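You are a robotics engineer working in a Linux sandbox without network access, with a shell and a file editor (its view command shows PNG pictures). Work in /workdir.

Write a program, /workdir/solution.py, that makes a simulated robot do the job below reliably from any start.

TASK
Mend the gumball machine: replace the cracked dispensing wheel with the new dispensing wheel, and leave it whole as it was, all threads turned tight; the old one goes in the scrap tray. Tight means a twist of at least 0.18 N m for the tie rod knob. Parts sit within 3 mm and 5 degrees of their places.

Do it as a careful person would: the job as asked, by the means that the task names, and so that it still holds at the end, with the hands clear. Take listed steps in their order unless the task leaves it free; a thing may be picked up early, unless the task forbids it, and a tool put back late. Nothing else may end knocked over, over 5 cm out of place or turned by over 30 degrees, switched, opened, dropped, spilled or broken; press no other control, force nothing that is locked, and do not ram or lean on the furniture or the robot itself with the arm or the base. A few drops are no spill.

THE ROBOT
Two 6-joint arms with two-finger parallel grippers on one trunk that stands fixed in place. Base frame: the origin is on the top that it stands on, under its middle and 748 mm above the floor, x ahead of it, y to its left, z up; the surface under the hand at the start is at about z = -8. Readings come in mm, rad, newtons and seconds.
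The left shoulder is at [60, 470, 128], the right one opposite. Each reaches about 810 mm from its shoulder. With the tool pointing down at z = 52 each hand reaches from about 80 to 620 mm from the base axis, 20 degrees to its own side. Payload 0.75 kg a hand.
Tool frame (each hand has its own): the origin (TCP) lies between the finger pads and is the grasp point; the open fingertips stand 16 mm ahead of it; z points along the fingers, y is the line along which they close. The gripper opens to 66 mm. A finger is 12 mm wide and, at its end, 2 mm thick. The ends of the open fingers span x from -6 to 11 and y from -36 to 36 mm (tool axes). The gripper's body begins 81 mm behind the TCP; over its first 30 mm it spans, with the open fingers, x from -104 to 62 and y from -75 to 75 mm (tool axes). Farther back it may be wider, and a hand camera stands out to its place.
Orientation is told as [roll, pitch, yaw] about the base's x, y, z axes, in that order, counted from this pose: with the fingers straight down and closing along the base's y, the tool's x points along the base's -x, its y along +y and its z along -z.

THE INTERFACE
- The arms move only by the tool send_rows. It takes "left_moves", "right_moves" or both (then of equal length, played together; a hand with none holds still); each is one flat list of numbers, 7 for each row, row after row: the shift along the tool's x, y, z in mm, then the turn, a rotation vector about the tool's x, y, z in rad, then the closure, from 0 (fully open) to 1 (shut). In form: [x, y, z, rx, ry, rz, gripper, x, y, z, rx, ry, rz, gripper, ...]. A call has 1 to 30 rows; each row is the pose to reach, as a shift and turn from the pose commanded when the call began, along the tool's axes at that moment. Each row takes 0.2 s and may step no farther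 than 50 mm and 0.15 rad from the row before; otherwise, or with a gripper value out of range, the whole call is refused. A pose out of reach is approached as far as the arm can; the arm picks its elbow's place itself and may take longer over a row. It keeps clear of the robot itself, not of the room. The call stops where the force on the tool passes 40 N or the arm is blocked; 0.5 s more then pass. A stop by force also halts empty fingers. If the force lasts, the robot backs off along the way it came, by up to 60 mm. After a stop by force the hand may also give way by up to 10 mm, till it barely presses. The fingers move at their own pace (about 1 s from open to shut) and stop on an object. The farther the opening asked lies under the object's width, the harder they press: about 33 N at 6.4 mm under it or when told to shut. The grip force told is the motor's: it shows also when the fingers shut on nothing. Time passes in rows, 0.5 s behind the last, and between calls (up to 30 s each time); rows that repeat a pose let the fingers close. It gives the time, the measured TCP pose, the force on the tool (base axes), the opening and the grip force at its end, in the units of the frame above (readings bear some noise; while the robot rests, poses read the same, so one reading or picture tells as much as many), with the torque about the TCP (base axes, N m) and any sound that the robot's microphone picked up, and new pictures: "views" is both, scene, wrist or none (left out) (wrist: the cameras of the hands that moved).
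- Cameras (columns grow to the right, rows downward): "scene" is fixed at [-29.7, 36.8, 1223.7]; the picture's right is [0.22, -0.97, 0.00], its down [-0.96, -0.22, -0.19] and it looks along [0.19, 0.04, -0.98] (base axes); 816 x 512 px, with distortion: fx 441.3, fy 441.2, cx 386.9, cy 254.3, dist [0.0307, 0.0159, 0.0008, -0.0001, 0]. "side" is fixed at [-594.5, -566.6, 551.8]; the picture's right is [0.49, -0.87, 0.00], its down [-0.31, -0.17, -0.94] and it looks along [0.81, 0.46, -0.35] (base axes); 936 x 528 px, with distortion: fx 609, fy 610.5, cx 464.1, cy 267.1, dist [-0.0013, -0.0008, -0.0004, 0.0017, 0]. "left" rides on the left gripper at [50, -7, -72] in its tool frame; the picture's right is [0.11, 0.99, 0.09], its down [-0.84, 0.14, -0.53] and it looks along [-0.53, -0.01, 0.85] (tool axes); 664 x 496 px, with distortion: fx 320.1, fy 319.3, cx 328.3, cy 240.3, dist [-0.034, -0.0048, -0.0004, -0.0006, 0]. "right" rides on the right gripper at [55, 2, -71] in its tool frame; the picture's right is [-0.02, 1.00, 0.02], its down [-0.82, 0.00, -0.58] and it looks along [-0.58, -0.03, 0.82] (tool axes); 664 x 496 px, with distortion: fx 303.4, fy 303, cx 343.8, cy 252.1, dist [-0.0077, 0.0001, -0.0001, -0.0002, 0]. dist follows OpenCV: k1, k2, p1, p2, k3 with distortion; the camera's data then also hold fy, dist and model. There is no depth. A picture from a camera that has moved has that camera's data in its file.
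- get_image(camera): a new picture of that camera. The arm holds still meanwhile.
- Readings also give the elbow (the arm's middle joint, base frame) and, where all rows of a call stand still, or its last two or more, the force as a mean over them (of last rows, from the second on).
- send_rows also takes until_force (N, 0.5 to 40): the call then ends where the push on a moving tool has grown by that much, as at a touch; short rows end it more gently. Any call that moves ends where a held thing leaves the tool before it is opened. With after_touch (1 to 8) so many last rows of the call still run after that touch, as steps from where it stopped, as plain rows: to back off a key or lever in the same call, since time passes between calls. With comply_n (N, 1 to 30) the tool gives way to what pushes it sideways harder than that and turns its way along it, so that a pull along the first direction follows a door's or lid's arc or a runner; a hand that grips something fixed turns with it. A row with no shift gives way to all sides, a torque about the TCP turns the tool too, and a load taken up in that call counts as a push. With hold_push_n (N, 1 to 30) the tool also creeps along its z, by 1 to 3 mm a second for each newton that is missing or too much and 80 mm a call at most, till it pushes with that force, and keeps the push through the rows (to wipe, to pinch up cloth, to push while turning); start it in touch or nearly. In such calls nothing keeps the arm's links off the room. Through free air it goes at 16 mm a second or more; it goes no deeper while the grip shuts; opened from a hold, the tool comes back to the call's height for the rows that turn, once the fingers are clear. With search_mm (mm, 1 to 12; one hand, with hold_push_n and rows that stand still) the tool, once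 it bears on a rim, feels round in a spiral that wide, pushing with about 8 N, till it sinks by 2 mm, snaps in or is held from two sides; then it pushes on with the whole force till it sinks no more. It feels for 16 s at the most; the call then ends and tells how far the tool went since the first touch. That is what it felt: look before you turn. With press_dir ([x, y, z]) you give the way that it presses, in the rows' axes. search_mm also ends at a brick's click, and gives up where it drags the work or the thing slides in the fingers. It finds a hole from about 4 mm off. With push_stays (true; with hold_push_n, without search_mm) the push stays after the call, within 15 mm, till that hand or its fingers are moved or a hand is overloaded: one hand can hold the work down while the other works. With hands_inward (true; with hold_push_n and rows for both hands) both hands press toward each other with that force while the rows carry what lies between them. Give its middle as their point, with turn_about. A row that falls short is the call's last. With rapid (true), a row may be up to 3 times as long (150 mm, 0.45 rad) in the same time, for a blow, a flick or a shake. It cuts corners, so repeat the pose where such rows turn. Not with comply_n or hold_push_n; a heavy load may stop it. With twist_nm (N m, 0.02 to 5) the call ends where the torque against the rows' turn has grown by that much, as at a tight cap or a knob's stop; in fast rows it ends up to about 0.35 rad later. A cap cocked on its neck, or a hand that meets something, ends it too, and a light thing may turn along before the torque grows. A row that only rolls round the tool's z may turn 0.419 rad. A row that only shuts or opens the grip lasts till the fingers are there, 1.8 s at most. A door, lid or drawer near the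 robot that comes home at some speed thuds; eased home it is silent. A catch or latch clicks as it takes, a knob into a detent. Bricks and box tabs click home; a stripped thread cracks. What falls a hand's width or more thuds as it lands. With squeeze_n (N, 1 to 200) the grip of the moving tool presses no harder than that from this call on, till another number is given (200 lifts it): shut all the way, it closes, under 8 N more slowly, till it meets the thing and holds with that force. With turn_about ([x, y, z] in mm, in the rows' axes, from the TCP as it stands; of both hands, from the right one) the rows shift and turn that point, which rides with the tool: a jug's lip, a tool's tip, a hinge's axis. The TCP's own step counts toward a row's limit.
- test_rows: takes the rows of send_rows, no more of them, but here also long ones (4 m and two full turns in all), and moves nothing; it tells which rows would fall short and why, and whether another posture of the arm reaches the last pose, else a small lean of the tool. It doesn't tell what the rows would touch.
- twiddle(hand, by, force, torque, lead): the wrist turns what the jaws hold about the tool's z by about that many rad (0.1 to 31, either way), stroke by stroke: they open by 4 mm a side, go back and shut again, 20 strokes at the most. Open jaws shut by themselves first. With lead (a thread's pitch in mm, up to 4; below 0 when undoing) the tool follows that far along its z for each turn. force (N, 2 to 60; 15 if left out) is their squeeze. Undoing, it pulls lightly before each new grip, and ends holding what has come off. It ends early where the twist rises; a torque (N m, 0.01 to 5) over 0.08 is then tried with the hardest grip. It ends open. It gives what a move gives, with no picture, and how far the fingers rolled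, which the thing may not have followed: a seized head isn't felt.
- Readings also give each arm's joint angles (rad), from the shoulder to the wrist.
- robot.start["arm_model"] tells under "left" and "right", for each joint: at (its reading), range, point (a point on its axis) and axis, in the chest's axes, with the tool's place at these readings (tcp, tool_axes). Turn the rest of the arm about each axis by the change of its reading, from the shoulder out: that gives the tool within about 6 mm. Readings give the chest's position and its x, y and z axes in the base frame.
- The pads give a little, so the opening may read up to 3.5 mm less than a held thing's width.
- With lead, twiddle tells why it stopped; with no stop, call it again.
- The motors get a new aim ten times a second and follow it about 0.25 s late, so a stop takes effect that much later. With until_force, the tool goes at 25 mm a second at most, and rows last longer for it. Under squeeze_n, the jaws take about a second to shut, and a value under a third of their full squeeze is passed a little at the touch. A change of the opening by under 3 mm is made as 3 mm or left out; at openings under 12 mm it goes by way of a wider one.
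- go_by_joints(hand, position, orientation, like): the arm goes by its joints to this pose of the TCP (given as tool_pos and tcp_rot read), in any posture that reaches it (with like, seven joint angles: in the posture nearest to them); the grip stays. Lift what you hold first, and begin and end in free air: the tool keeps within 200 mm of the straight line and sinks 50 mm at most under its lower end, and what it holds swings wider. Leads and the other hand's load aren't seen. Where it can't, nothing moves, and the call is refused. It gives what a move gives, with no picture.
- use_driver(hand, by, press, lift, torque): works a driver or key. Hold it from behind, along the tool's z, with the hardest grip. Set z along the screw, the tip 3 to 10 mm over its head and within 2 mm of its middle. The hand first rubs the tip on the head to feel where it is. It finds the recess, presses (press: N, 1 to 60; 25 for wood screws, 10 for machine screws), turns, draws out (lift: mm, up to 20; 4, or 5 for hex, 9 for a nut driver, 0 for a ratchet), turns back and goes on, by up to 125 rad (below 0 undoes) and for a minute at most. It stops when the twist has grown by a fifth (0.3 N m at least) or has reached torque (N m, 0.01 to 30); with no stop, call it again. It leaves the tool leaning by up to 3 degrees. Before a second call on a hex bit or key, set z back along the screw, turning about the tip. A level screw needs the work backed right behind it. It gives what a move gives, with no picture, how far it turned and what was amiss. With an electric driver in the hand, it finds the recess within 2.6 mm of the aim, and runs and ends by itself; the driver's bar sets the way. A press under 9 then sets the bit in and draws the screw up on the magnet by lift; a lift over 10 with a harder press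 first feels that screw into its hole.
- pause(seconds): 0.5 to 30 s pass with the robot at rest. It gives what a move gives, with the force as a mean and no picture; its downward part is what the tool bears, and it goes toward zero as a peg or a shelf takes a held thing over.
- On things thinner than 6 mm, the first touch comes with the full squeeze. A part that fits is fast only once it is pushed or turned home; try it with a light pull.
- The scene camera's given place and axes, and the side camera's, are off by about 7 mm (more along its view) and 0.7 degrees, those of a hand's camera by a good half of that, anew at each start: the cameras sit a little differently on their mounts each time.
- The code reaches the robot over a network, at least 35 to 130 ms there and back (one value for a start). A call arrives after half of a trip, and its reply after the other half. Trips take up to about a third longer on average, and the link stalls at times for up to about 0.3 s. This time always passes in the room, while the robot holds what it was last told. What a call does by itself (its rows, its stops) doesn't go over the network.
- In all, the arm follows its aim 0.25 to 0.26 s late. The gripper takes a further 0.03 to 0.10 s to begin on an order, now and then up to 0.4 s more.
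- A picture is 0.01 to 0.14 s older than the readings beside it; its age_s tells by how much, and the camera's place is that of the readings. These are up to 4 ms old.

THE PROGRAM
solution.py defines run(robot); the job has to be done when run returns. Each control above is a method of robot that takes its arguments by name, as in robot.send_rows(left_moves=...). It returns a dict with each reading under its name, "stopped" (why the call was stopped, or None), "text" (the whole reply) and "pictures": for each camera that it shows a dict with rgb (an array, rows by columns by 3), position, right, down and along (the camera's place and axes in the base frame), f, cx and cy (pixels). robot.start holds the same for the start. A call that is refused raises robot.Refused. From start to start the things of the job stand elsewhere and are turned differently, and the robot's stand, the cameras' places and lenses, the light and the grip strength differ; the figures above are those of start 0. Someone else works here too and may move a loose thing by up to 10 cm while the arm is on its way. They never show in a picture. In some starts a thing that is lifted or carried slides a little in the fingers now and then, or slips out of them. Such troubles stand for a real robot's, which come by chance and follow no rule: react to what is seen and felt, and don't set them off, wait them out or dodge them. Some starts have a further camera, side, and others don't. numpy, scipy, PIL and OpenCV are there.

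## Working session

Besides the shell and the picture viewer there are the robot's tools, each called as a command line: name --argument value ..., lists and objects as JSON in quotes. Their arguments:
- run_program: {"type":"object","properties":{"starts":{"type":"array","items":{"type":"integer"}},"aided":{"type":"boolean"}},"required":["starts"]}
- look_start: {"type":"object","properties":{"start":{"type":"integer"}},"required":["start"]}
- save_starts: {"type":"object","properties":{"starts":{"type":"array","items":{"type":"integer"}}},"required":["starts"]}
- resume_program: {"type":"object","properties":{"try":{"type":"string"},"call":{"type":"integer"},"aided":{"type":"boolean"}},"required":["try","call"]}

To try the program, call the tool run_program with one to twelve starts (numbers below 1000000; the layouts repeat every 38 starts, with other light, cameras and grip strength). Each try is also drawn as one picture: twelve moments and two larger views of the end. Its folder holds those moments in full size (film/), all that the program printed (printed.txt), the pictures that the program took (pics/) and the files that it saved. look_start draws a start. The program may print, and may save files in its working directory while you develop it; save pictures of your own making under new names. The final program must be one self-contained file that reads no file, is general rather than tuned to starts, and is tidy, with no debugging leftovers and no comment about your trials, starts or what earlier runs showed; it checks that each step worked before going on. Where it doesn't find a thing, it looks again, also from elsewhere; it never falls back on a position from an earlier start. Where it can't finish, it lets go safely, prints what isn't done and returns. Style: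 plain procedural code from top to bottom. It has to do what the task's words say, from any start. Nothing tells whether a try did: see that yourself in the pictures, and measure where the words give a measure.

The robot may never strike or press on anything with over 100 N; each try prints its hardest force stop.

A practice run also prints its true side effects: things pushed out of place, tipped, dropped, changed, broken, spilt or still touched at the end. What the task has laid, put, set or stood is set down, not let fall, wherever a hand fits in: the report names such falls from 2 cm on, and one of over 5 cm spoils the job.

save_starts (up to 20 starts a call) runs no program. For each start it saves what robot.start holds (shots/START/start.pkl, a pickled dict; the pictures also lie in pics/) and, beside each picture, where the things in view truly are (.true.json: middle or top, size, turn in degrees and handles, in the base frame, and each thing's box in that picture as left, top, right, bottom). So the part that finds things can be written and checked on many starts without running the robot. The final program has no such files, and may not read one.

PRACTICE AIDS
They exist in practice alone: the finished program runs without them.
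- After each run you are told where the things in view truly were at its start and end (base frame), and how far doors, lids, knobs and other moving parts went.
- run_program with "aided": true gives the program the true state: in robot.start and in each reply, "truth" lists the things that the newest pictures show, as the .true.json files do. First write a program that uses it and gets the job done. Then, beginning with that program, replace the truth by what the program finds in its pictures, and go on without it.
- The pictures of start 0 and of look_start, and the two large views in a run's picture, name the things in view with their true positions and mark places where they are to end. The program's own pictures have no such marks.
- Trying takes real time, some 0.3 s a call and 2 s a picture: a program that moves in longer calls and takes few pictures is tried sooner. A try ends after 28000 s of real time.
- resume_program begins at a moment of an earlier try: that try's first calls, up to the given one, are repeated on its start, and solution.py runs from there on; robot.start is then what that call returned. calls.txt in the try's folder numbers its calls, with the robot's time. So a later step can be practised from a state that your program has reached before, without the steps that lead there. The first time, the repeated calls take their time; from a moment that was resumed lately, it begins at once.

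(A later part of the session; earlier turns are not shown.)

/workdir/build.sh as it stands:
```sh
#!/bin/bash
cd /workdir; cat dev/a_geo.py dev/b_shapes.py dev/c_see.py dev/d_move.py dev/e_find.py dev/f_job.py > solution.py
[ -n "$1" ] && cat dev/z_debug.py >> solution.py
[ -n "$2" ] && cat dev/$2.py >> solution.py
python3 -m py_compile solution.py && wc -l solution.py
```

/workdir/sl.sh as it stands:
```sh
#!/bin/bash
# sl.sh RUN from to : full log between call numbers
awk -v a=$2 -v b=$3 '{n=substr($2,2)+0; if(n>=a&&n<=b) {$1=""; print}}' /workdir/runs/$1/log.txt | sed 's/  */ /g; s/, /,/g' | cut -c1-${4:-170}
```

```bash
cd /workdir && ./sl.sh 024_start8 339 430 165; cat runs/024_start8/printed.txt; ls runs/024_start8
```

```text
 #339 locate(rod v339 20 0.45 ) -> sight(0.91 n156) [202.9 -15.6 359.1 | 0.6 -0.2 3.6 | 0.886 1.00 1.00] ERR [-6.8 0.2 -1.1] yaw 157.0 tilt 1
 #340 watch_machine(right 8) -> sight(0.88 n48) [187.1 -21.1 -10.4 | 0.0 0.0 -6.3 | 0.886 1.00 1.00]
 #340 locate(lid v339 20 0.45) -> sight(1.00 n40) [187.6 -18.9 185.4 | -0.5 -0.3 -6.7 | 0.886 1.00 1.00] ERR [-7.5 1.2 -0.2] yaw -96.0 tilt 0
 #340 settle(left P[187.9 -7.3 346.8] h-1.59 l1.16 0.80 5.00 [-114.73 2.96 62.19])
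 #341 . l n4 P[187.7 -9.5 338.5] h-1.59 l1.15 F[2.6,-5.5,0.5] T[0.05,0.03,-0.1] gap 26.2 gf 31
 #342 . l n2 P[185.8 -7. 344.5] h-1.60 l1.16 F[0.0,-0.6,-4.2] T[-0.03,-0.02,0.05] gap 26.2 gf 31
 #343 . l n1 P[187.8 -6.9 346.2] h-1.59 l1.17 F[-0.2,-0.5,-3.8] T[0.02,-0.01,-0.08] gap 26.2 gf 31
 #344 . l n1 P[190.4 -6.9 347.6] h-1.58 l1.16 F[1.1,-0.7,-3.2] T[0.02,0.04,-0.04] gap 26.2 gf 31
 #345 . l n1 P[186.4 -7.1 349.9] h-1.60 l1.17 F[2.6,-3.7,0.7] T[-0.04,-0.01,-0.03] gap 26.2 gf 31
 #346 . l n1 P[188.2 -7.1 348.8] h-1.59 l1.17 F[1.0,0.4,1.1] T[0.08,-0.01,-0.09] gap 26.2 gf 31
 #346 lower(left P[187.9 -7.3 228.6] h-1.59 l1.16 )
 #347 . l n2 P[188.4 -7. 344.2] h-1.59 l1.17 F[0.7,-1.5,2.6] T[0.06,0.02,-0.03] gap 26.2 gf 31
 #348 . l n2 P[187.5 -7.3 339. ] h-1.59 l1.16 F[0.2,-0.6,1.4] T[0.02,-0.01,0.01] gap 26.2 gf 30
 #349 . l n2 P[187.5 -7.9 334.8] h-1.59 l1.16 F[0.2,-0.9,1.9] T[0.05,0.01,-0.05] gap 26.2 gf 31
 #350 . l n2 P[186.8 -7.5 329.1] h-1.59 l1.16 F[0.2,-1.2,2.3] T[0.05,-0.01,-0.02] gap 26.2 gf 31
 #351 . l n8 P[187.8 -7.3 298.1] h-1.58 l1.16 F[1.9,0.0,3.4] T[0.02,0.02,-0.05] gap 26.2 gf 31
 #352 . l n8 P[186.9 -8.5 267.1] h-1.59 l1.16 F[-0.5,-0.4,1.7] T[0.02,0.0,-0.01] gap 26.2 gf 31
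 #353 . l n6 P[189.2 -9.1 241.6] h-1.58 l1.17 F[0.1,-0.4,2.0] T[0.03,0.03,-0.06] gap 26.2 gf 31
 #354 . l n2 P[189.4 -8.7 234.2] h-1.58 l1.16 F[0.2,-1.1,0.9] T[-0.02,0.03,-0.04] gap 26.2 gf 31
 #355 . l n2 P[189. -9. 232.9] h-1.59 l1.17 F[0.4,-0.4,5.4] T[0.12,-0.12,0.07] gap 26.2 gf 31
 #356 . l n2 P[188.7 -8.5 232.7] h-1.59 l1.17 F[-0.5,-0.3,6.9] T[-0.28,0.01,0.01] gap 26.2 gf 31
 #357 . l n2 P[188.2 -8.5 232.7] h-1.59 l1.17 F[0.5,0.8,9.1] T[-0.2,-0.11,0.14] gap 26.2 gf 31
 #358 . l n2 P[186.9 -9.9 232.6] h-1.59 l1.17 F[-1.3,2.6,11.8] T[-0.02,0.02,-0.07] gap 26.2 gf 31
 #359 . l n1 P[186.9 -9.6 233. ] h-1.59 l1.14 F[-0.1,-0.6,0.6] T[0.03,0.0,0.03] gap 26.2 gf 31
 #359 lower -> 3.93
 #360 . l n17 P[187. -7. 347.7] h-1.60 l1.15 F[-1.0,0.6,-3.0] T[-0.03,-0.12,0.0] gap 26.2 gf 31
 #360 gauge_rod(left)
 #360 travel(left P[188.7 291.3 184.4] h-2.53 l1.16)
 #361 . l n18 P[189.3 291.5 187.5] h-2.51 l1.18 F[1.1,0.3,2.0] T[-0.02,0.1,0.01] gap 26.2 gf 31
 #362 locate(rod v362 20 0.45 ) -> sight(0.96 n156) [179.7 285.1 194.0 | -1.9 -0.6 -49.1 | 0.886 1.00 1.00] ERR [-9.6 0.8 -1.1] yaw 104.0 tilt 3
 #362 locate(rod v362 14 0.90 ) -> sight(1.00 n44) [179.7 285.1 194.0 | -2.6 0.6 -49.1 | 0.886 1.00 1.00] ERR [-11. 0. -1.1] yaw 104.0 tilt 3
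 #362 locate(stand v362 14 0.45) -> sight(0.98 n65) [168.1 293.9 -9.8 | 0.0 0.0 5.7 | 0.887 1.00 1.00]
 #362 gauge_rod -> sight(0.98 n65)
 #362 travel(left P[202.2 -4.1 357.2] h-1.60 l1.14)
 #363 . l n18 P[199.2 -4.2 351.5] h-1.60 l1.13 F[1.7,-3.3,2.8] T[0.11,0.01,-0.04] gap 26.2 gf 31
 #364 locate(rod v364 20 0.45 ) -> sight(0.92 n155) [198.7 -15.8 357.6 | 0.7 -0.3 3.3 | 0.886 1.00 1.00] ERR [-6.9 1.1 -1.6] yaw 156.0 tilt 1
 #365 watch_machine(right 8) -> sight(0.87 n47) [187.1 -21.1 -10.4 | 0.0 0.0 -6.3 | 0.886 1.00 1.00]
 #365 locate(lid v364 20 0.45) -> sight(1.00 n45) [186.8 -18.8 185.9 | -0.5 -0.3 -6.7 | 0.886 1.00 1.00] ERR [-7.3 1.3 0.3] yaw -97.0 tilt 0
 #365 settle(left P[187.2 -7.3 347. ] h-1.60 l1.14 0.80 5.00 [-113.7 0.63 64.44])
 #366 . l n3 P[186.3 -9.2 336.6] h-1.61 l1.12 F[3.4,-5.1,0.9] T[-0.02,-0.04,-0.09] gap 26.2 gf 31
 #367 . l n3 P[184.9 -6.4 345. ] h-1.60 l1.14 F[0.6,-1.9,-1.2] T[-0.02,0.01,0.0] gap 26.2 gf 31
 #368 . l n1 P[184.1 -6.3 346.3] h-1.60 l1.14 F[-1.6,2.3,-2.9] T[0.01,0.07,-0.05] gap 26.2 gf 31
 #369 . l n1 P[187.7 -6.5 348.2] h-1.59 l1.15 F[-3.5,3.9,-2.5] T[-0.01,-0.02,0.06] gap 26.2 gf 31
 #370 . l n1 P[188.6 -8. 347.7] h-1.59 l1.14 F[-2.1,3.5,-2.7] T[0.01,0.01,0.03] gap 26.2 gf 31
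 #371 . l n1 P[186.1 -9.2 349.9] h-1.60 l1.16 F[2.0,-4.2,1.6] T[0.09,-0.02,-0.01] gap 26.2 gf 31
 #371 lower(left P[187.2 -7.3 228.8] h-1.60 l1.14 )
 #372 . l n2 P[186.5 -8.2 346.3] h-1.60 l1.14 F[2.8,-4.4,1.6] T[0.0,0.03,-0.04] gap 26.2 gf 30
 #373 . l n2 P[186.4 -7.6 339.7] h-1.60 l1.14 F[1.3,-4.9,2.1] T[0.09,0.05,-0.07] gap 26.2 gf 31
 #374 . l n2 P[187.3 -6.8 335.2] h-1.59 l1.14 F[1.1,-5.3,0.9] T[0.05,0.02,-0.05] gap 26.2 gf 31
 #375 . l n2 P[187.8 -7.3 331.1] h-1.59 l1.15 F[-0.2,-0.7,1.8] T[0.07,0.05,-0.08] gap 26.2 gf 30
 #376 . l n8 P[188.2 -7.5 299.6] h-1.60 l1.14 F[-1.2,-0.3,1.8] T[0.06,0.0,-0.04] gap 26.2 gf 31
 #377 . l n8 P[189.1 -7.1 268.2] h-1.59 l1.14 F[-0.6,-0.2,1.5] T[0.05,0.05,-0.03] gap 26.2 gf 31
 #378 . l n7 P[189.6 -6.8 243.1] h-1.59 l1.15 F[-0.6,-0.8,2.4] T[0.0,0.03,-0.03] gap 26.2 gf 31
 #379 . l n2 P[188.5 -6.6 234.9] h-1.60 l1.13 F[-0.2,-1.5,2.7] T[-0.06,0.0,0.0] gap 26.2 gf 31
 #380 . l n2 P[188.4 -6.2 232.9] h-1.60 l1.14 F[-0.4,-0.2,6.3] T[0.1,0.08,-0.04] gap 26.2 gf 30
 #381 . l n2 P[188.6 -7.2 232.8] h-1.59 l1.16 F[-0.8,-0.7,6.9] T[0.01,0.13,-0.07] gap 26.2 gf 31
 #382 . l n2 P[188.8 -7.5 232.8] h-1.60 l1.15 F[-3.4,1.5,8.7] T[-0.27,0.18,0.04] gap 26.2 gf 31
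 #383 . l n2 P[188.3 -7.7 232.8] h-1.59 l1.16 F[-0.5,-0.7,12.3] T[-0.06,0.28,-0.04] gap 26.2 gf 32
 #384 . l n1 P[188.9 -4.1 233. ] h-1.59 l1.12 F[0.8,-1.2,2.0] T[-0.27,0.03,0.0] gap 26.2 gf 31
 #384 lower -> 3.99
 #385 . l n18 P[188. -9.1 344.5] h-1.60 l1.12 F[-0.3,-0.6,-3.7] T[-0.05,-0.03,0.02] gap 26.2 gf 31
 #385 gauge_rod(left)
 #385 travel(left P[188.7 294.5 184.8] h-2.36 l1.14)
 #386 . l n17 P[191.4 295.8 184.4] h-2.34 l1.16 F[0.7,0.9,1.4] T[0.01,0.11,0.02] gap 26.2 gf 31
 #387 locate(rod v387 20 0.45 ) -> sight(0.97 n146) [183.1 287.9 189.1 | -1.4 0.5 -39.6 | 0.886 1.00 1.00] ERR [-9.5 1.2 -2.1] yaw 110.0 tilt 2
 #387 locate(rod v387 14 0.90 ) -> sight(1.00 n39) [183.1 287.9 189.1 | -2.2 1.5 -39.6 | 0.886 1.00 1.00] ERR [-10.7 0.3 -2. ] yaw 110.0 tilt 2
 #387 locate(stand v387 14 0.45) -> sight(1.00 n66) [168.5 294.1 -9.6 | 0.0 0.0 5.8 | 0.887 1.00 1.00]
 #387 gauge_rod -> sight(1.00 n66)
 #387 travel(left P[201.4 -3.9 359.1] h-1.59 l1.11)
 #388 . l n18 P[197.1 -6.1 359. ] h-1.60 l1.10 F[1.4,-2.6,1.7] T[0.02,0.06,-0.03] gap 26.2 gf 31
 #389 locate(rod v389 20 0.45 ) -> sight(0.86 n140) [196.9 -17.7 360.2 | 0.7 0.2 3.2 | 0.886 1.00 1.00] ERR [-7.3 0.1 -2. ] yaw 152.0 tilt 1
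 #390 watch_machine(right 8) -> sight(0.88 n48) [187.1 -21.1 -10.4 | 0.0 0.0 -6.3 | 0.886 1.00 1.00]
 #390 locate(lid v389 20 0.45) -> sight(1.00 n51) [187.0 -21.2 186.5 | -0.5 -0.3 -6.7 | 0.886 1.00 1.00] ERR [-7.1 1.9 0.9] yaw -96.0 tilt 0
 #390 settle(left P[187.2 -7.8 351.9] h-1.59 l1.11 0.80 5.00 [-116.09 1.94 70.09])
 #391 . l n3 P[185.4 -11. 345.5] h-1.60 l1.10 F[3.0,-5.6,0.8] T[0.05,-0.01,-0.07] gap 26.2 gf 31
 #392 . l n2 P[185.8 -8.9 350.7] h-1.60 l1.12 F[1.8,-5.2,1.6] T[0.03,-0.01,0.03] gap 26.2 gf 31
 #393 . l n1 P[187.3 -7.1 352.8] h-1.59 l1.12 F[0.6,-2.3,-2.4] T[-0.02,-0.02,-0.03] gap 26.2 gf 32
 #393 lower(left P[187.2 -7.8 233.7] h-1.59 l1.11 )
 #394 . l n2 P[187.7 -6.9 346.5] h-1.59 l1.11 F[0.0,-1.4,2.6] T[0.1,0.0,-0.01] gap 26.2 gf 31
 #395 . l n2 P[186.8 -7. 342.4] h-1.59 l1.11 F[-0.4,-0.7,3.1] T[0.04,-0.01,-0.03] gap 26.2 gf 31
 #396 . l n2 P[187.1 -6.8 336.9] h-1.59 l1.11 F[-0.7,-1.1,0.9] T[0.05,0.05,-0.06] gap 26.2 gf 31
 #397 . l n2 P[187.1 -6.7 329.5] h-1.59 l1.11 F[1.5,-1.7,2.2] T[-0.04,0.03,-0.01] gap 26.2 gf 31
 #398 . l n8 P[187.1 -8.2 295.8] h-1.60 l1.12 F[0.5,-2.1,2.5] T[0.09,0.01,-0.03] gap 26.2 gf 31
 #399 . l n8 P[186.8 -7.4 260.6] h-1.59 l1.10 F[0.7,-0.9,2.9] T[0.03,0.0,-0.03] gap 26.2 gf 31
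 #400 . l n4 P[188.6 -7.2 244.4] h-1.59 l1.11 F[-0.6,-0.3,1.3] T[0.02,-0.01,0.06] gap 26.2 gf 30
 #401 . l n2 P[189.6 -7.9 237.6] h-1.58 l1.10 F[0.3,-0.5,4.2] T[0.11,0.06,-0.09] gap 26.2 gf 31
 #402 . l n2 P[188.7 -8.3 237.3] h-1.59 l1.13 F[-0.8,-0.2,6.8] T[0.08,0.21,-0.04] gap 26.2 gf 31
 #403 . l n2 P[189. -8.2 237.2] h-1.59 l1.13 F[-0.2,1.2,8.9] T[0.01,0.18,0.0] gap 26.2 gf 31
 #404 . l n2 P[189.1 -7.9 237.2] h-1.59 l1.13 F[-0.5,0.1,10.7] T[-0.19,0.2,0.0] gap 26.2 gf 30
 #405 . l n1 P[189.2 -6.6 237.5] h-1.59 l1.09 F[-1.9,1.6,0.1] T[-0.21,0.08,0.02] gap 26.2 gf 31
 #405 lower -> 3.44
 #406 locate(rod v406 20 0.45 ) -> sight(0.98 n95) [188.9 -18.1 238.7 | 1.5 -0.3 3.4 | 0.886 1.00 1.00] ERR [-7.8 2.6 -2.5] yaw 152.0 tilt 1
 #407 . l n1 P[189.3 -6.5 237.4] h-1.60 l1.09 F[-0.4,1.0,0.2] T[0.08,-0.03,-0.11] gap 48.3 gf 0
 #408 . l n8 P[189. 28.4 267.4] h-1.60 l1.07 F[1.6,-6.3,0.8] T[-0.03,-0.03,0.03] gap 48.3 gf 0
 #408 into_machine -> True
 #408 screw_in(right)
 #408 sight_machine(right)
 #408 travel(left P[103.9 300.6 330. ] h-1.32 l0.12)
 #409 . l n30 P[123.8 231.4 311.9] h-0.55 l0.36 F[1.1,-0.1,-2.4] T[-0.04,0.04,0.06] gap 65.9 gf 0
 #410 . l n11 P[103. 303.2 330.7] h-1.33 l0.13 F[1.1,0.0,-2.4] T[-0.06,-0.02,-0.01] gap 65.9 gf 0
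 #411 watch_machine(left) -> sight(0.83 n42) [188.7 -23.1 -10.4 | 0.0 0.0 -5.1 | 0.886 1.00 1.00]
 #411 travel(right P[ 138.7 -159.4 159.5] h1.29 l0.60)
 #412 . r n12 P[ 137.4 -160. 158.2] h1.29 l0.60 F[1.4,0.5,2.3] T[-0.08,0.03,0.0] gap 65.9 gf 0
 #413 locate(machine v413 20) -> sight(0.92 n116) [187.8 -21.8 -10.4 | 0.0 0.0 -5.4 | 0.886 1.00 1.00]
 #413 travel(right P[172.6 -74.8 251.2] h1.29 l0.00)
 #414 . r n10 P[172.5 -75.6 252.4] h1.30 l0.01 F[-1.1,-5.1,-3.0] T[0.03,0.02,-0.02] gap 49.9 gf 0
 #414 settle(right P[187.7 -21.9 239.2] h1.29 l0.00 2.00)
 #415 . r n8 P[188.4 -21.3 240.5] h1.29 l0.00 F[-2.5,-7.5,-4.5] T[0.05,-0.08,0.04] gap 49.9 gf 0
 #415 grip_knob(right 8.00 -2.20)
 #416 . r n6 P[189.4 -19.1 240.1] h-2.81 l0.00 F[-0.9,-3.0,-1.0] T[0.09,0.01,-0.01] gap 49.9 gf 0
 #417 locate(lid v417 20 0.45) -> sight(0.90 n81) [188.3 -20.5 185.2 | -0.5 -0.3 -5.9 | 0.886 1.00 1.00] ERR [-6.8 1.7 -0.4] yaw -96.0 tilt 0
 #417 settle(right P[188.3 -20.5 238. ] h-2.79 l0.00 1.30)
 #418 . r n1 P[188. -18.1 236.5] h-2.77 l0.00 F[1.9,6.0,2.3] T[-0.1,-0.05,-0.05] gap 49.9 gf 0
 #419 . r n1 P[187.6 -19.7 237.2] h-2.78 l0.00 F[2.4,8.0,2.5] T[0.01,-0.01,0.08] gap 49.9 gf 0
 #420 . r n1 P[187.7 -19.9 236.8] h-2.78 l0.00 F[2.5,4.5,0.7] T[-0.08,0.0,-0.04] gap 49.9 gf 0
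 #421 . r n1 P[187.7 -19.8 236.8] h-2.78 l0.00 F[0.8,5.2,3.2] T[-0.06,-0.02,-0.02] gap 26.6 gf 30
 #422 . r n15 P[187.3 -20.1 236.7] h-0.89 l0.00 F[0.5,1.0,1.1] T[-0.04,0.01,0.03] gap 26.6 gf 31
 #423 . r n1 P[187.3 -20.1 236.7] h-0.89 l0.00 F[0.1,3.2,0.4] T[-0.03,-0.01,-0.01] gap 42.6 gf 0
 #423 grip_knob(right 7.12 -2.20)
 #424 . r n11 P[187.4 -21. 234.4] h-2.81 l0.01 F[-0.1,-0.4,-2.3] T[0.06,0.02,-0.05] gap 42.6 gf 0
 #425 locate(lid v425 20 0.45) -> sight(0.92 n74) [187.9 -19.9 184.6 | -0.5 -0.3 -5.9 | 0.886 1.00 1.00] ERR [-7.2 1.2 -1. ] yaw -96.0 tilt 0
 #425 settle(right P[187.9 -19.9 236.5] h-2.79 l0.00 1.30)
 #426 . r n1 P[187.1 -21.5 234.4] h-2.79 l0.01 F[-0.7,-2.1,-0.5] T[0.04,-0.05,-0.01] gap 26.2 gf 31
 #427 . r n15 P[187.7 -20.7 234.4] h-0.90 l0.01 F[1.4,0.2,0.4] T[0.01,0.09,0.07] gap 26.2 gf 31
 #428 . r n1 P[187.6 -21. 234.4] h-0.91 l0.01 F[0.2,-0.3,-1.6] T[0.04,-0.08,0.02] gap 42.2 gf 0
 #428 grip_knob(right 6.25 -2.20)
 #429 . r n12 P[187.8 -20.7 233.1] h-2.80 l0.01 F[0.5,2.2,-0.4] T[0.05,0.0,-0.05] gap 42.2 gf 0
 #430 locate(lid v430 20 0.45) -> sight(0.96 n72) [187.8 -20.7 184.3 | -0.5 -0.3 -5.9 | 0.886 1.00 1.00] ERR [-6.3 1.4 -1.3] yaw -97.0 tilt 0
 #430 settle(right P[187.8 -20.7 235.3] h-2.79 l0.00 1.30)
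Stopped: the tie rod does not come tight. Not done: tightening the knob.
calls.txt
film
film.png
log.txt
pics
printed.txt
solution.py
views.pkl
```

```bash
cd /workdir && cat off.py resume.py ed.py; cat > tr.py <<'E'
import sys,pickle,numpy as np
np.set_printoptions(precision=1,suppress=True,linewidth=200)
def recs(run):
    f=open('/workdir/runs/%s/views.pkl'%run,'rb')
    while True:
        try: yield pickle.load(f)
        except EOFError: return
if __name__=="__main__":
    run=sys.argv[1]; a,b=int(sys.argv[2]),int(sys.argv[3])
    for r in recs(run):
        if a<=r['id']<=b:
            print(r['id'],r['hand'][0],' | '.join('%s %s t%s'%(k.split()[-1][:3] if 'wheel' not in k else k[:3],np.array(t['centre']),t.get('tilt')) for k,t in r['truth'].items() if any(w in k for w in ('new','globe','lid','rod'))))
E
python3 tr.py 024_start8 280 470; python3 -c "
import tr
for r in tr.recs('024_start8'):
    if r['id']==417: print(r['truth'])
"
```

```text
import pickle,sys,json,glob,time,copy
def src(*n):
    for f in n: exec(compile(open(f'/workdir/dev/{f}.py').read(),f,'exec'),globals())
src('a_geo','b_shapes','c_see','d_move','e_find','f_job')
np.set_printoptions(precision=2,suppress=True,linewidth=200)
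U=np.r_[[1e3]*6,1,1,1,[1e3]*3]
def shot(s): return pickle.load(open(f'/workdir/shots/{s}/start.pkl','rb'))
def truths(s): return {t['name']:t for f in glob.glob(f'/workdir/shots/{s}/pics/*.true.json') for t in json.load(open(f))['things']}
def folder(n): return glob.glob('/workdir/runs/%03d_*'%n)[0] if isinstance(n,int) else '/workdir/runs/'+n
def records(n):
    out={}
    with open(folder(n)+'/views.pkl','rb') as f:
        while 1:
            try: d=pickle.load(f)
            except Exception: break
            out[d['id']]=d
    return out
def restore(d):
    KNOWN.clear(); KNOWN.update(copy.deepcopy(d['KNOWN'])); STATE.update(copy.deepcopy(d['STATE']))
    p=dict(d['pic']); p['rgb']=cv2.imdecode(p['rgb'],1); v=make_view(d['hand'],p); v['id']=d['id']; return v
def draw(view,names=(),k=1,gamma=.75):
    im=cv2.resize((255*(view['rgb']/255.)**gamma).astype(np.uint8),None,fx=k,fy=k,interpolation=cv2.INTER_CUBIC)
    for name in names:
        sp,n=outline(view,name,4)
        if len(sp):
            for p in project(view,apply(to_camera(view,name),sp)): cv2.circle(im,tuple(((p+.5)*k*8-4).astype(int)),7,(0,255,0),-1,cv2.LINE_AA,3)
    return im
def sheet(ims,cols,w,out='/workdir/pics/c.png',labels=None):
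    h=w*ims[0].shape[0]//ims[0].shape[1]; W=np.zeros((h*-(-len(ims)//cols),w*cols,3),np.uint8)
    for i,im in enumerate(ims):
        t=cv2.resize(im,(w,h),interpolation=cv2.INTER_AREA if im.shape[1]>w else cv2.INTER_CUBIC)
        if labels: cv2.putText(t,str(labels[i]),(3,14),0,.45,(255,255,0),1,cv2.LINE_AA)
        W[i//cols*h:i//cols*h+h,i%cols*w:i%cols*w+w]=t
    cv2.imwrite(out,W[...,::-1])
if __name__=='__main__':
    # off.py RUN cols width id[:name,name] ...
    R=records(int(sys.argv[1]) if sys.argv[1].isdigit() else sys.argv[1]); ims=[]
    for a in sys.argv[4:]:
        i,_,names=a.partition(':'); ims.append(draw(restore(R[int(i)]),[n.replace('_',' ') for n in names.split(',') if n]))
    sheet(ims,int(sys.argv[2]),int(sys.argv[3]),labels=sys.argv[4:])
# resume.py RUN id body : builds solution.py (debug) whose mend() restores the snapshot of picture call id and runs dev/body.py's trial()
import sys,pickle,base64,subprocess,zlib
import off
d=off.records(sys.argv[1])[int(sys.argv[2])]
S=dict(d['STATE']); S.pop('reading'); S.pop('joints')
blob=base64.b64encode(zlib.compress(pickle.dumps((d['KNOWN'],S)))).decode()
open('/workdir/dev/xr.py','w').write(open('/workdir/dev/%s.py'%sys.argv[3]).read()+'''

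def mend(todo):
    import base64, zlib
    K, S = _pickle.loads(zlib.decompress(base64.b64decode("%s")))
    KNOWN.update(K); STATE.update(S); _D["calls"] = %d
    trial(todo)


_make_view = make_view


def run(robot):
    KNOWN.clear()
    r = _Robot(robot)
    STATE.update(robot=r, mount={}, held={}, stack=[], phase=0.0, grip=dict.fromkeys(HANDS, 0.0), lead={hand: np.zeros(6) for hand in HANDS}, squint={hand: np.zeros(2) for hand in HANDS})
    start = dict(robot.start)
    try:
        import base64, zlib
        STATE["arm"] = _pickle.loads(zlib.decompress(base64.b64decode("%s")))[1]["arm"]
        note(start)
        mend([""] * 6)
    except Exception:
        _log(_tb.format_exc()); print("CRASH", _tb.format_exc()[-400:])
    _log("END")
'''%(blob,int(sys.argv[4]) if len(sys.argv)>4 else int(sys.argv[2]),blob))
subprocess.run(['/workdir/build.sh','debug','xr'])
def sub(f,a,b,n=1):
    p='/workdir/dev/%s.py'%f; s=open(p).read(); assert s.count(a)==n,(f,s.count(a),a[:70]); open(p,'w').write(s.replace(a,b))
def fn(f,name,new):
    """replace a whole top-level function"""
    import re
    p='/workdir/dev/%s.py'%f; s=open(p).read()
    m=re.search(r'^def %s\(.*?(?=\n\n\n\S|\Z)'%name,s,re.S|re.M); assert m,name
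    end=m.end(); new=new.strip('\n')
    if not new: s=s[:m.start()]+s[end+3:]
    else: s=s[:m.start()]+new+('\n' if end==len(s) else '')+s[end:]
    open(p,'w').write(s)
281 r new [195. -24.  87.] t0 | glo [ 88. 158.  44.] t0 | lid [314. 140.   3.] t0 | kno [181. 293.  68.] t2
283 r new [195. -24.  87.] t0 | glo [ 88. 158.  44.] t0 | lid [314. 140.   3.] t0 | kno [181. 293.  68.] t2
285 l new [195. -24.  87.] t0 | glo [ 88. 158.  44.] t0 | lid [314. 140.   3.] t0 | kno [181. 293.  68.] t2
287 l new [195. -24.  87.] t0 | glo [ 88. 158.  44.] t0 | lid [314. 140.   3.] t0 | kno [181. 293.  68.] t2
295 l new [195. -24.  87.] t0 | glo [198. -23. 170.] t0 | lid [314. 140.   3.] t0 | kno [181. 293.  68.] t2
296 r new [195. -24.  87.] t0 | glo [198. -23. 170.] t0 | lid [314. 140.   3.] t0 | kno [181. 293.  68.] t2
308 l new [195. -24.  87.] t0 | glo [195. -22. 140.] t0 | lid [314. 140.   3.] t0 | kno [181. 293.  68.] t2
310 l new [195. -24.  87.] t0 | glo [195. -22. 140.] t0 | lid [314. 140.   3.] t0 | kno [181. 293.  68.] t2
316 l new [195. -24.  87.] t0 | glo [195. -22. 140.] t0 | lid [194. -20. 229.] t1 | kno [181. 293.  68.] t2
317 r new [195. -24.  87.] t0 | glo [195. -22. 140.] t0 | lid [194. -20. 229.] t1 | kno [181. 293.  68.] t2
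326 l new [195. -24.  87.] t0 | glo [195. -21. 140.] t0 | lid [195. -20. 198.] t0 | kno [181. 293.  68.] t2
329 l new [195. -24.  87.] t0 | glo [195. -21. 140.] t0 | lid [195. -20. 198.] t0 | kno [181. 293.  68.] t2
337 l new [195. -24.  87.] t0 | glo [195. -21. 140.] t0 | lid [195. -20. 198.] t0 | kno [191. 285. 127.] t1
339 l new [195. -24.  87.] t0 | glo [195. -21. 140.] t0 | lid [195. -20. 198.] t0 | kno [210. -15. 292.] t1
340 r new [195. -24.  87.] t0 | glo [195. -21. 140.] t0 | lid [195. -20. 198.] t0 | kno [210. -16. 292.] t1
362 l new [195. -24.  87.] t0 | glo [194. -22. 140.] t0 | lid [194. -20. 198.] t0 | kno [190. 282. 127.] t3
364 l new [195. -24.  87.] t0 | glo [194. -22. 140.] t0 | lid [194. -20. 198.] t0 | kno [206. -16. 291.] t1
365 r new [195. -24.  87.] t0 | glo [194. -22. 140.] t0 | lid [194. -20. 198.] t0 | kno [207. -16. 291.] t1
387 l new [195. -24.  87.] t0 | glo [195. -22. 140.] t0 | lid [194. -23. 198.] t0 | kno [192. 285. 123.] t2
389 l new [195. -24.  87.] t0 | glo [195. -22. 140.] t0 | lid [194. -23. 198.] t0 | kno [204. -17. 294.] t1
390 r new [195. -24.  87.] t0 | glo [195. -22. 140.] t0 | lid [194. -23. 198.] t0 | kno [204. -17. 293.] t1
406 l new [195. -24.  87.] t0 | glo [195. -21. 140.] t0 | lid [196. -20. 199.] t0 | kno [197. -19. 173.] t1
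411 l new [195. -24.  87.] t0 | glo [195. -21. 140.] t0 | lid [195. -22. 198.] t0 | kno [196. -21. 173.] t3
413 r new [195. -24.  87.] t0 | glo [195. -21. 140.] t0 | lid [195. -22. 198.] t0 | kno [196. -21. 173.] t3
417 r new [195. -24.  87.] t0 | glo [195. -21. 140.] t0 | lid [195. -22. 198.] t0 | kno [196. -21. 173.] t3
425 r new [195. -24.  87.] t0 | glo [195. -21. 140.] t0 | lid [195. -21. 198.] t0 | kno [194. -21. 173.] t3
430 r new [195. -24.  87.] t0 | glo [195. -21. 140.] t0 | lid [194. -22. 198.] t0 | kno [194. -23. 173.] t4
437 r new [195. -24.  87.] t0 | glo [195. -21. 140.] t0 | lid [196. -20. 198.] t0 | kno [198. -20. 169.] t5
442 r new [196. -24.  87.] t0 | glo [195. -21. 140.] t0 | lid [195. -21. 198.] t0 | kno [193. -17. 168.] t7
447 r new [194. -22.  87.] t0 | glo [196. -23. 140.] t0 | lid [196. -24. 198.] t0 | kno [197. -28. 169.] t7
456 r new [192. -26.  87.] t0 | glo [193. -26. 140.] t0 | lid [194. -27. 198.] t0 | kno [199. -23. 164.] t8
466 r new [193. -25.  87.] t0 | glo [194. -25. 140.] t0 | lid [195. -24. 198.] t0 | kno [191. -19. 164.] t9
{'new dispensing wheel': {'name': 'new dispensing wheel', 'centre': [195.0, -24.0, 87.0], 'size': [74.0, 73.0, 29.0], 'yaw': -96.0, 'tilt': 0, 'foot_top_z': [73.0, 101.0]}, 'machine globe': {'name': 'machine globe', 'centre': [195.0, -21.0, 140.0], 'size': [111.0, 109.0, 107.0], 'yaw': -97.0, 'tilt': 0, 'foot_top_z': [86.0, 194.0]}, 'machine lid': {'name': 'machine lid', 'centre': [195.0, -22.0, 198.0], 'size': [63.0, 63.0, 25.0], 'yaw': -96.0, 'tilt': 0, 'foot_top_z': [186.0, 211.0]}, 'tie rod knob': {'name': 'tie rod knob', 'centre': [196.0, -21.0, 173.0], 'size': [28.0, 28.0, 136.0], 'yaw': 151.0, 'tilt': 3, 'foot_top_z': [104.0, 242.0]}, 'cracked dispensing wheel': {'name': 'cracked dispensing wheel', 'centre':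 [238.0, -290.0, 9.0], 'size': [74.0, 73.0, 29.0], 'yaw': -120.0, 'tilt': 0, 'foot_top_z': [-6.0, 23.0]}, 'gum scrap': {'name': 'gum scrap', 'top': [236.0, -294.0, -6.0], 'size': [137.0, 111.0], 'yaw': -81.0}, 'machine body': {'name': 'machine body', 'centre': [190.0, -23.0, 48.0], 'size': [131.0, 140.0, 115.0], 'yaw': -96.0, 'tilt': 0, 'foot_top_z': [-10.0, 105.0]}, 'machine leaflet': {'name': 'machine leaflet', 'centre': [421.0, -151.0, 124.0], 'size': [425.0, 195.0, 268.0], 'yaw': -86.0, 'tilt': 0, 'foot_top_z': [-10.0, 258.0]}, 'scrap tray': {'name': 'scrap tray', 'centre': [236.0, -294.0, 9.0], 'size': [142.0, 117.0, 38.0], 'yaw': -81.0, 'tilt': 0, 'foot_top_z': [-10.0, 28.0]}}
```

```bash
cd /workdir && python3 st.py 24 | cut -c1-330; python3 st.py 23 | grep -o "^[0-9]* \|rod:M.*" | paste - - | cut -c1-100; cat > fin.py <<'E'
import sys,glob,tr,numpy as np
for d in sorted(glob.glob('/workdir/runs/%03d_*'%int(sys.argv[1])),key=lambda d:int(d.split('start')[1])):
    R=list(tr.recs(d.split('/')[-1])); T0={};T={}
    for r in R:
        T.update(r['truth'])
        for k,v in r['truth'].items(): T0.setdefault(k,v)
    if 'new dispensing wheel' not in T: continue
    c=lambda k,T=T:np.array(T[k]['centre'])
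    k=c('tie rod knob'); w0=c('cracked dispensing wheel',T0)
    dy=T['machine body']['yaw']-T0['machine body']['yaw']
    print(d.split('start')[1].rjust(3),'walk',(k-w0)[:2],dy,'rel knob: wheel',(c('new dispensing wheel')-k)[:2],'globe',(c('machine globe')-k)[:2],'lid',(c('machine lid')-k)[:2],
      'dz',[int((c(a)-c(b,T0))[2]) for a,b in (('new dispensing wheel','cracked dispensing wheel'),)+tuple((x,x) for x in ('machine globe','machine lid','tie rod knob'))],
      'yaw',[int((T[a]['yaw']-T['machine body']['yaw']+60)%120-60) for a in ('new dispensing wheel','machine globe','machine lid')])
E
python3 fin.py 24
```

```text
4 t611.6 F14 ?w?w?t?n?s free rod:S(1) lid:T(-1) glo:T(0) old:Y(0) new:M(0) glo:M(0) lid:M(-0) rod:M(-1) tight0.39
7 t582.9 F18 ?w?w?t?n?s free rod:S(-1) lid:T(-2) glo:T(0) old:Y(-0) new:M(0) glo:M(1) lid:M(-0) rod:M(-2) tight0.40
8 t864.6 F15 ?w?w?t?n?s free rod:S(-1) lid:T(-1) glo:T(2) old:Y(1) new:M(1) glo:M(1) lid:M(-1) rod:M(4)(4)(3)
9 t631.6 F16 ?w?w?t?n?s free rod:S(-0) lid:T(-1) glo:T(1) old:Y(0) new:M(-0) glo:M(1) lid:<lid#317 x>AGAIN?lM(-1) rod:M(0) tight0.37
11 t607.8 F15 ?w?w?t?n?s free rod:S(-1) lid:T(-0) glo:T(1) old:Y(0) new:M(-0) glo:M(1) lid:M(0) rod:M(-2) tight0.34
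12 t594.4 F13 ?w?w?t?n?s free rod:S(-0) lid:T(-2) glo:T(1) old:Y(1) new:M(0) glo:M(1) lid:M(-0) rod:M(-1) tight0.40
19 t601.3 F15 ?w?w?t?n?s free rod:S(-1) lid:T(0) glo:T(3) old:Y(-0) new:<new#259 x>AGAIN?nM(1) glo:M(1) lid:M(-0) rod:M(-3) tight0.36
21 t647.4 F15 ?w?w?t?n?s<sta#52 0.60><sta#56 0.63><sta#60 0.66><sta#64 x> free rod:S<sta#169 0.65>(37)(-2) lid:T(-3) glo:T(1) old:Y(-1) new:M(1) glo:M(1) lid:M(1) rod:M(-1) tight0.33
22 t617.0 F15 ?w?w?t?n?s free rod:S(-0) lid:T(-1) glo:T(1) old:Y(0) new:M(0) glo:M(1) lid:M(-0) rod:M(0) tight0.35
24 t622.4 F18 ?w?w?t?n?s free rod:S(-1) lid:T(-1) glo:T(2) old:Y(2) new:M(0) glo:M(1) lid:M(-1) rod:M(-2) tight0.34
27 t618.8 F14 ?w?w?t?n?s free rod:S(1) lid:T(-1) glo:T(-1) old:Y(-0) new:M(1) glo:M(8)(1) lid:<lid#337 x>AGAIN?lM(1) rod:M(-0) tight0.33
37 t658.2 F13 ?w?w<who#34 0.63>?t?n<new#44 0.65><new#46 x>?s free rod:S(-0) lid:T(-1) glo:T(2) old:Y(1) new:M(1) glo:M(1) lid:M(0) rod:M(0) tight0.35
8 	11 
15 	rod:M(-2) tight0.37
18 	rod:M(-2) tight0.33
21 	rod:M<rod#367 0.64>(109)<rod#385 0.53>(109)<rod#400 0.38><lid#400 0.63>(108)<rod#416 x>(109)<rod
26 	rod:M(-0) tight0.34
27 	rod:M<rod#378 0.50>(4)(-2) tight0.31
32 	rod:M<rod#365 0.56>(5)<rod#390 0.55>(2) tight0.36
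34 	rod:M<rod#333 0.53>(-1) tight0.39
35 	rod:M(107)(0) tight0.37
36 	rod:M<rod#356 0.57>!! ['stops so far: 1, the hardest at 40 N', 'stopped(-1) tight0.37
37 	
  4 walk [1. 1.] 1.0 rel knob: wheel [ 0. -1.] globe [0. 0.] lid [1. 0.] dz [0, 0, 0, 0] yaw [-1, -1, -1]
  7 walk [0. 0.] 0.0 rel knob: wheel [ 0. -1.] globe [0. 0.] lid [0. 1.] dz [0, 0, 0, 0] yaw [0, -1, -3]
  8 walk [ 0. -5.] 1.0 rel knob: wheel [0. 2.] globe [0. 2.] lid [1. 3.] dz [0, 0, 0, 7] yaw [-31, 35, -44]
  9 walk [-6. -1.] -3.0 rel knob: wheel [-1. -1.] globe [ 1. -1.] lid [ 0. -1.] dz [0, 0, 0, 0] yaw [-1, 0, -5]
 11 walk [-3.  1.] 0.0 rel knob: wheel [0. 0.] globe [1. 0.] lid [0. 0.] dz [0, 0, 0, 0] yaw [0, -1, 6]
 12 walk [2. 3.] 0.0 rel knob: wheel [0. 0.] globe [-1.  0.] lid [-1.  0.] dz [0, 0, 0, 0] yaw [0, 0, -4]
 19 walk [ 0. -3.] 0.0 rel knob: wheel [0. 1.] globe [ 1. -1.] lid [ 1. -1.] dz [0, 0, 0, 0] yaw [0, -1, 1]
 21 walk [-9. 14.] -12.0 rel knob: wheel [0. 0.] globe [0. 0.] lid [1. 0.] dz [0, 0, 0, 0] yaw [0, 1, 0]
 22 walk [ 1. -1.] -1.0 rel knob: wheel [ 0. -1.] globe [-1.  0.] lid [0. 0.] dz [0, 0, -1, 0] yaw [0, -1, 4]
 24 walk [0. 1.] 0.0 rel knob: wheel [0. 1.] globe [0. 0.] lid [ 0. -1.] dz [0, 0, 0, 0] yaw [0, 1, -4]
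 27 walk [-1.  2.] -1.0 rel knob: wheel [1. 0.] globe [0. 1.] lid [1. 0.] dz [0, 0, 0, 0] yaw [1, 1, 2]
 37 walk [-3.  4.] -3.0 rel knob: wheel [1. 0.] globe [1. 0.] lid [0. 0.] dz [0, 0, 0, 0] yaw [0, 8, -2]
```

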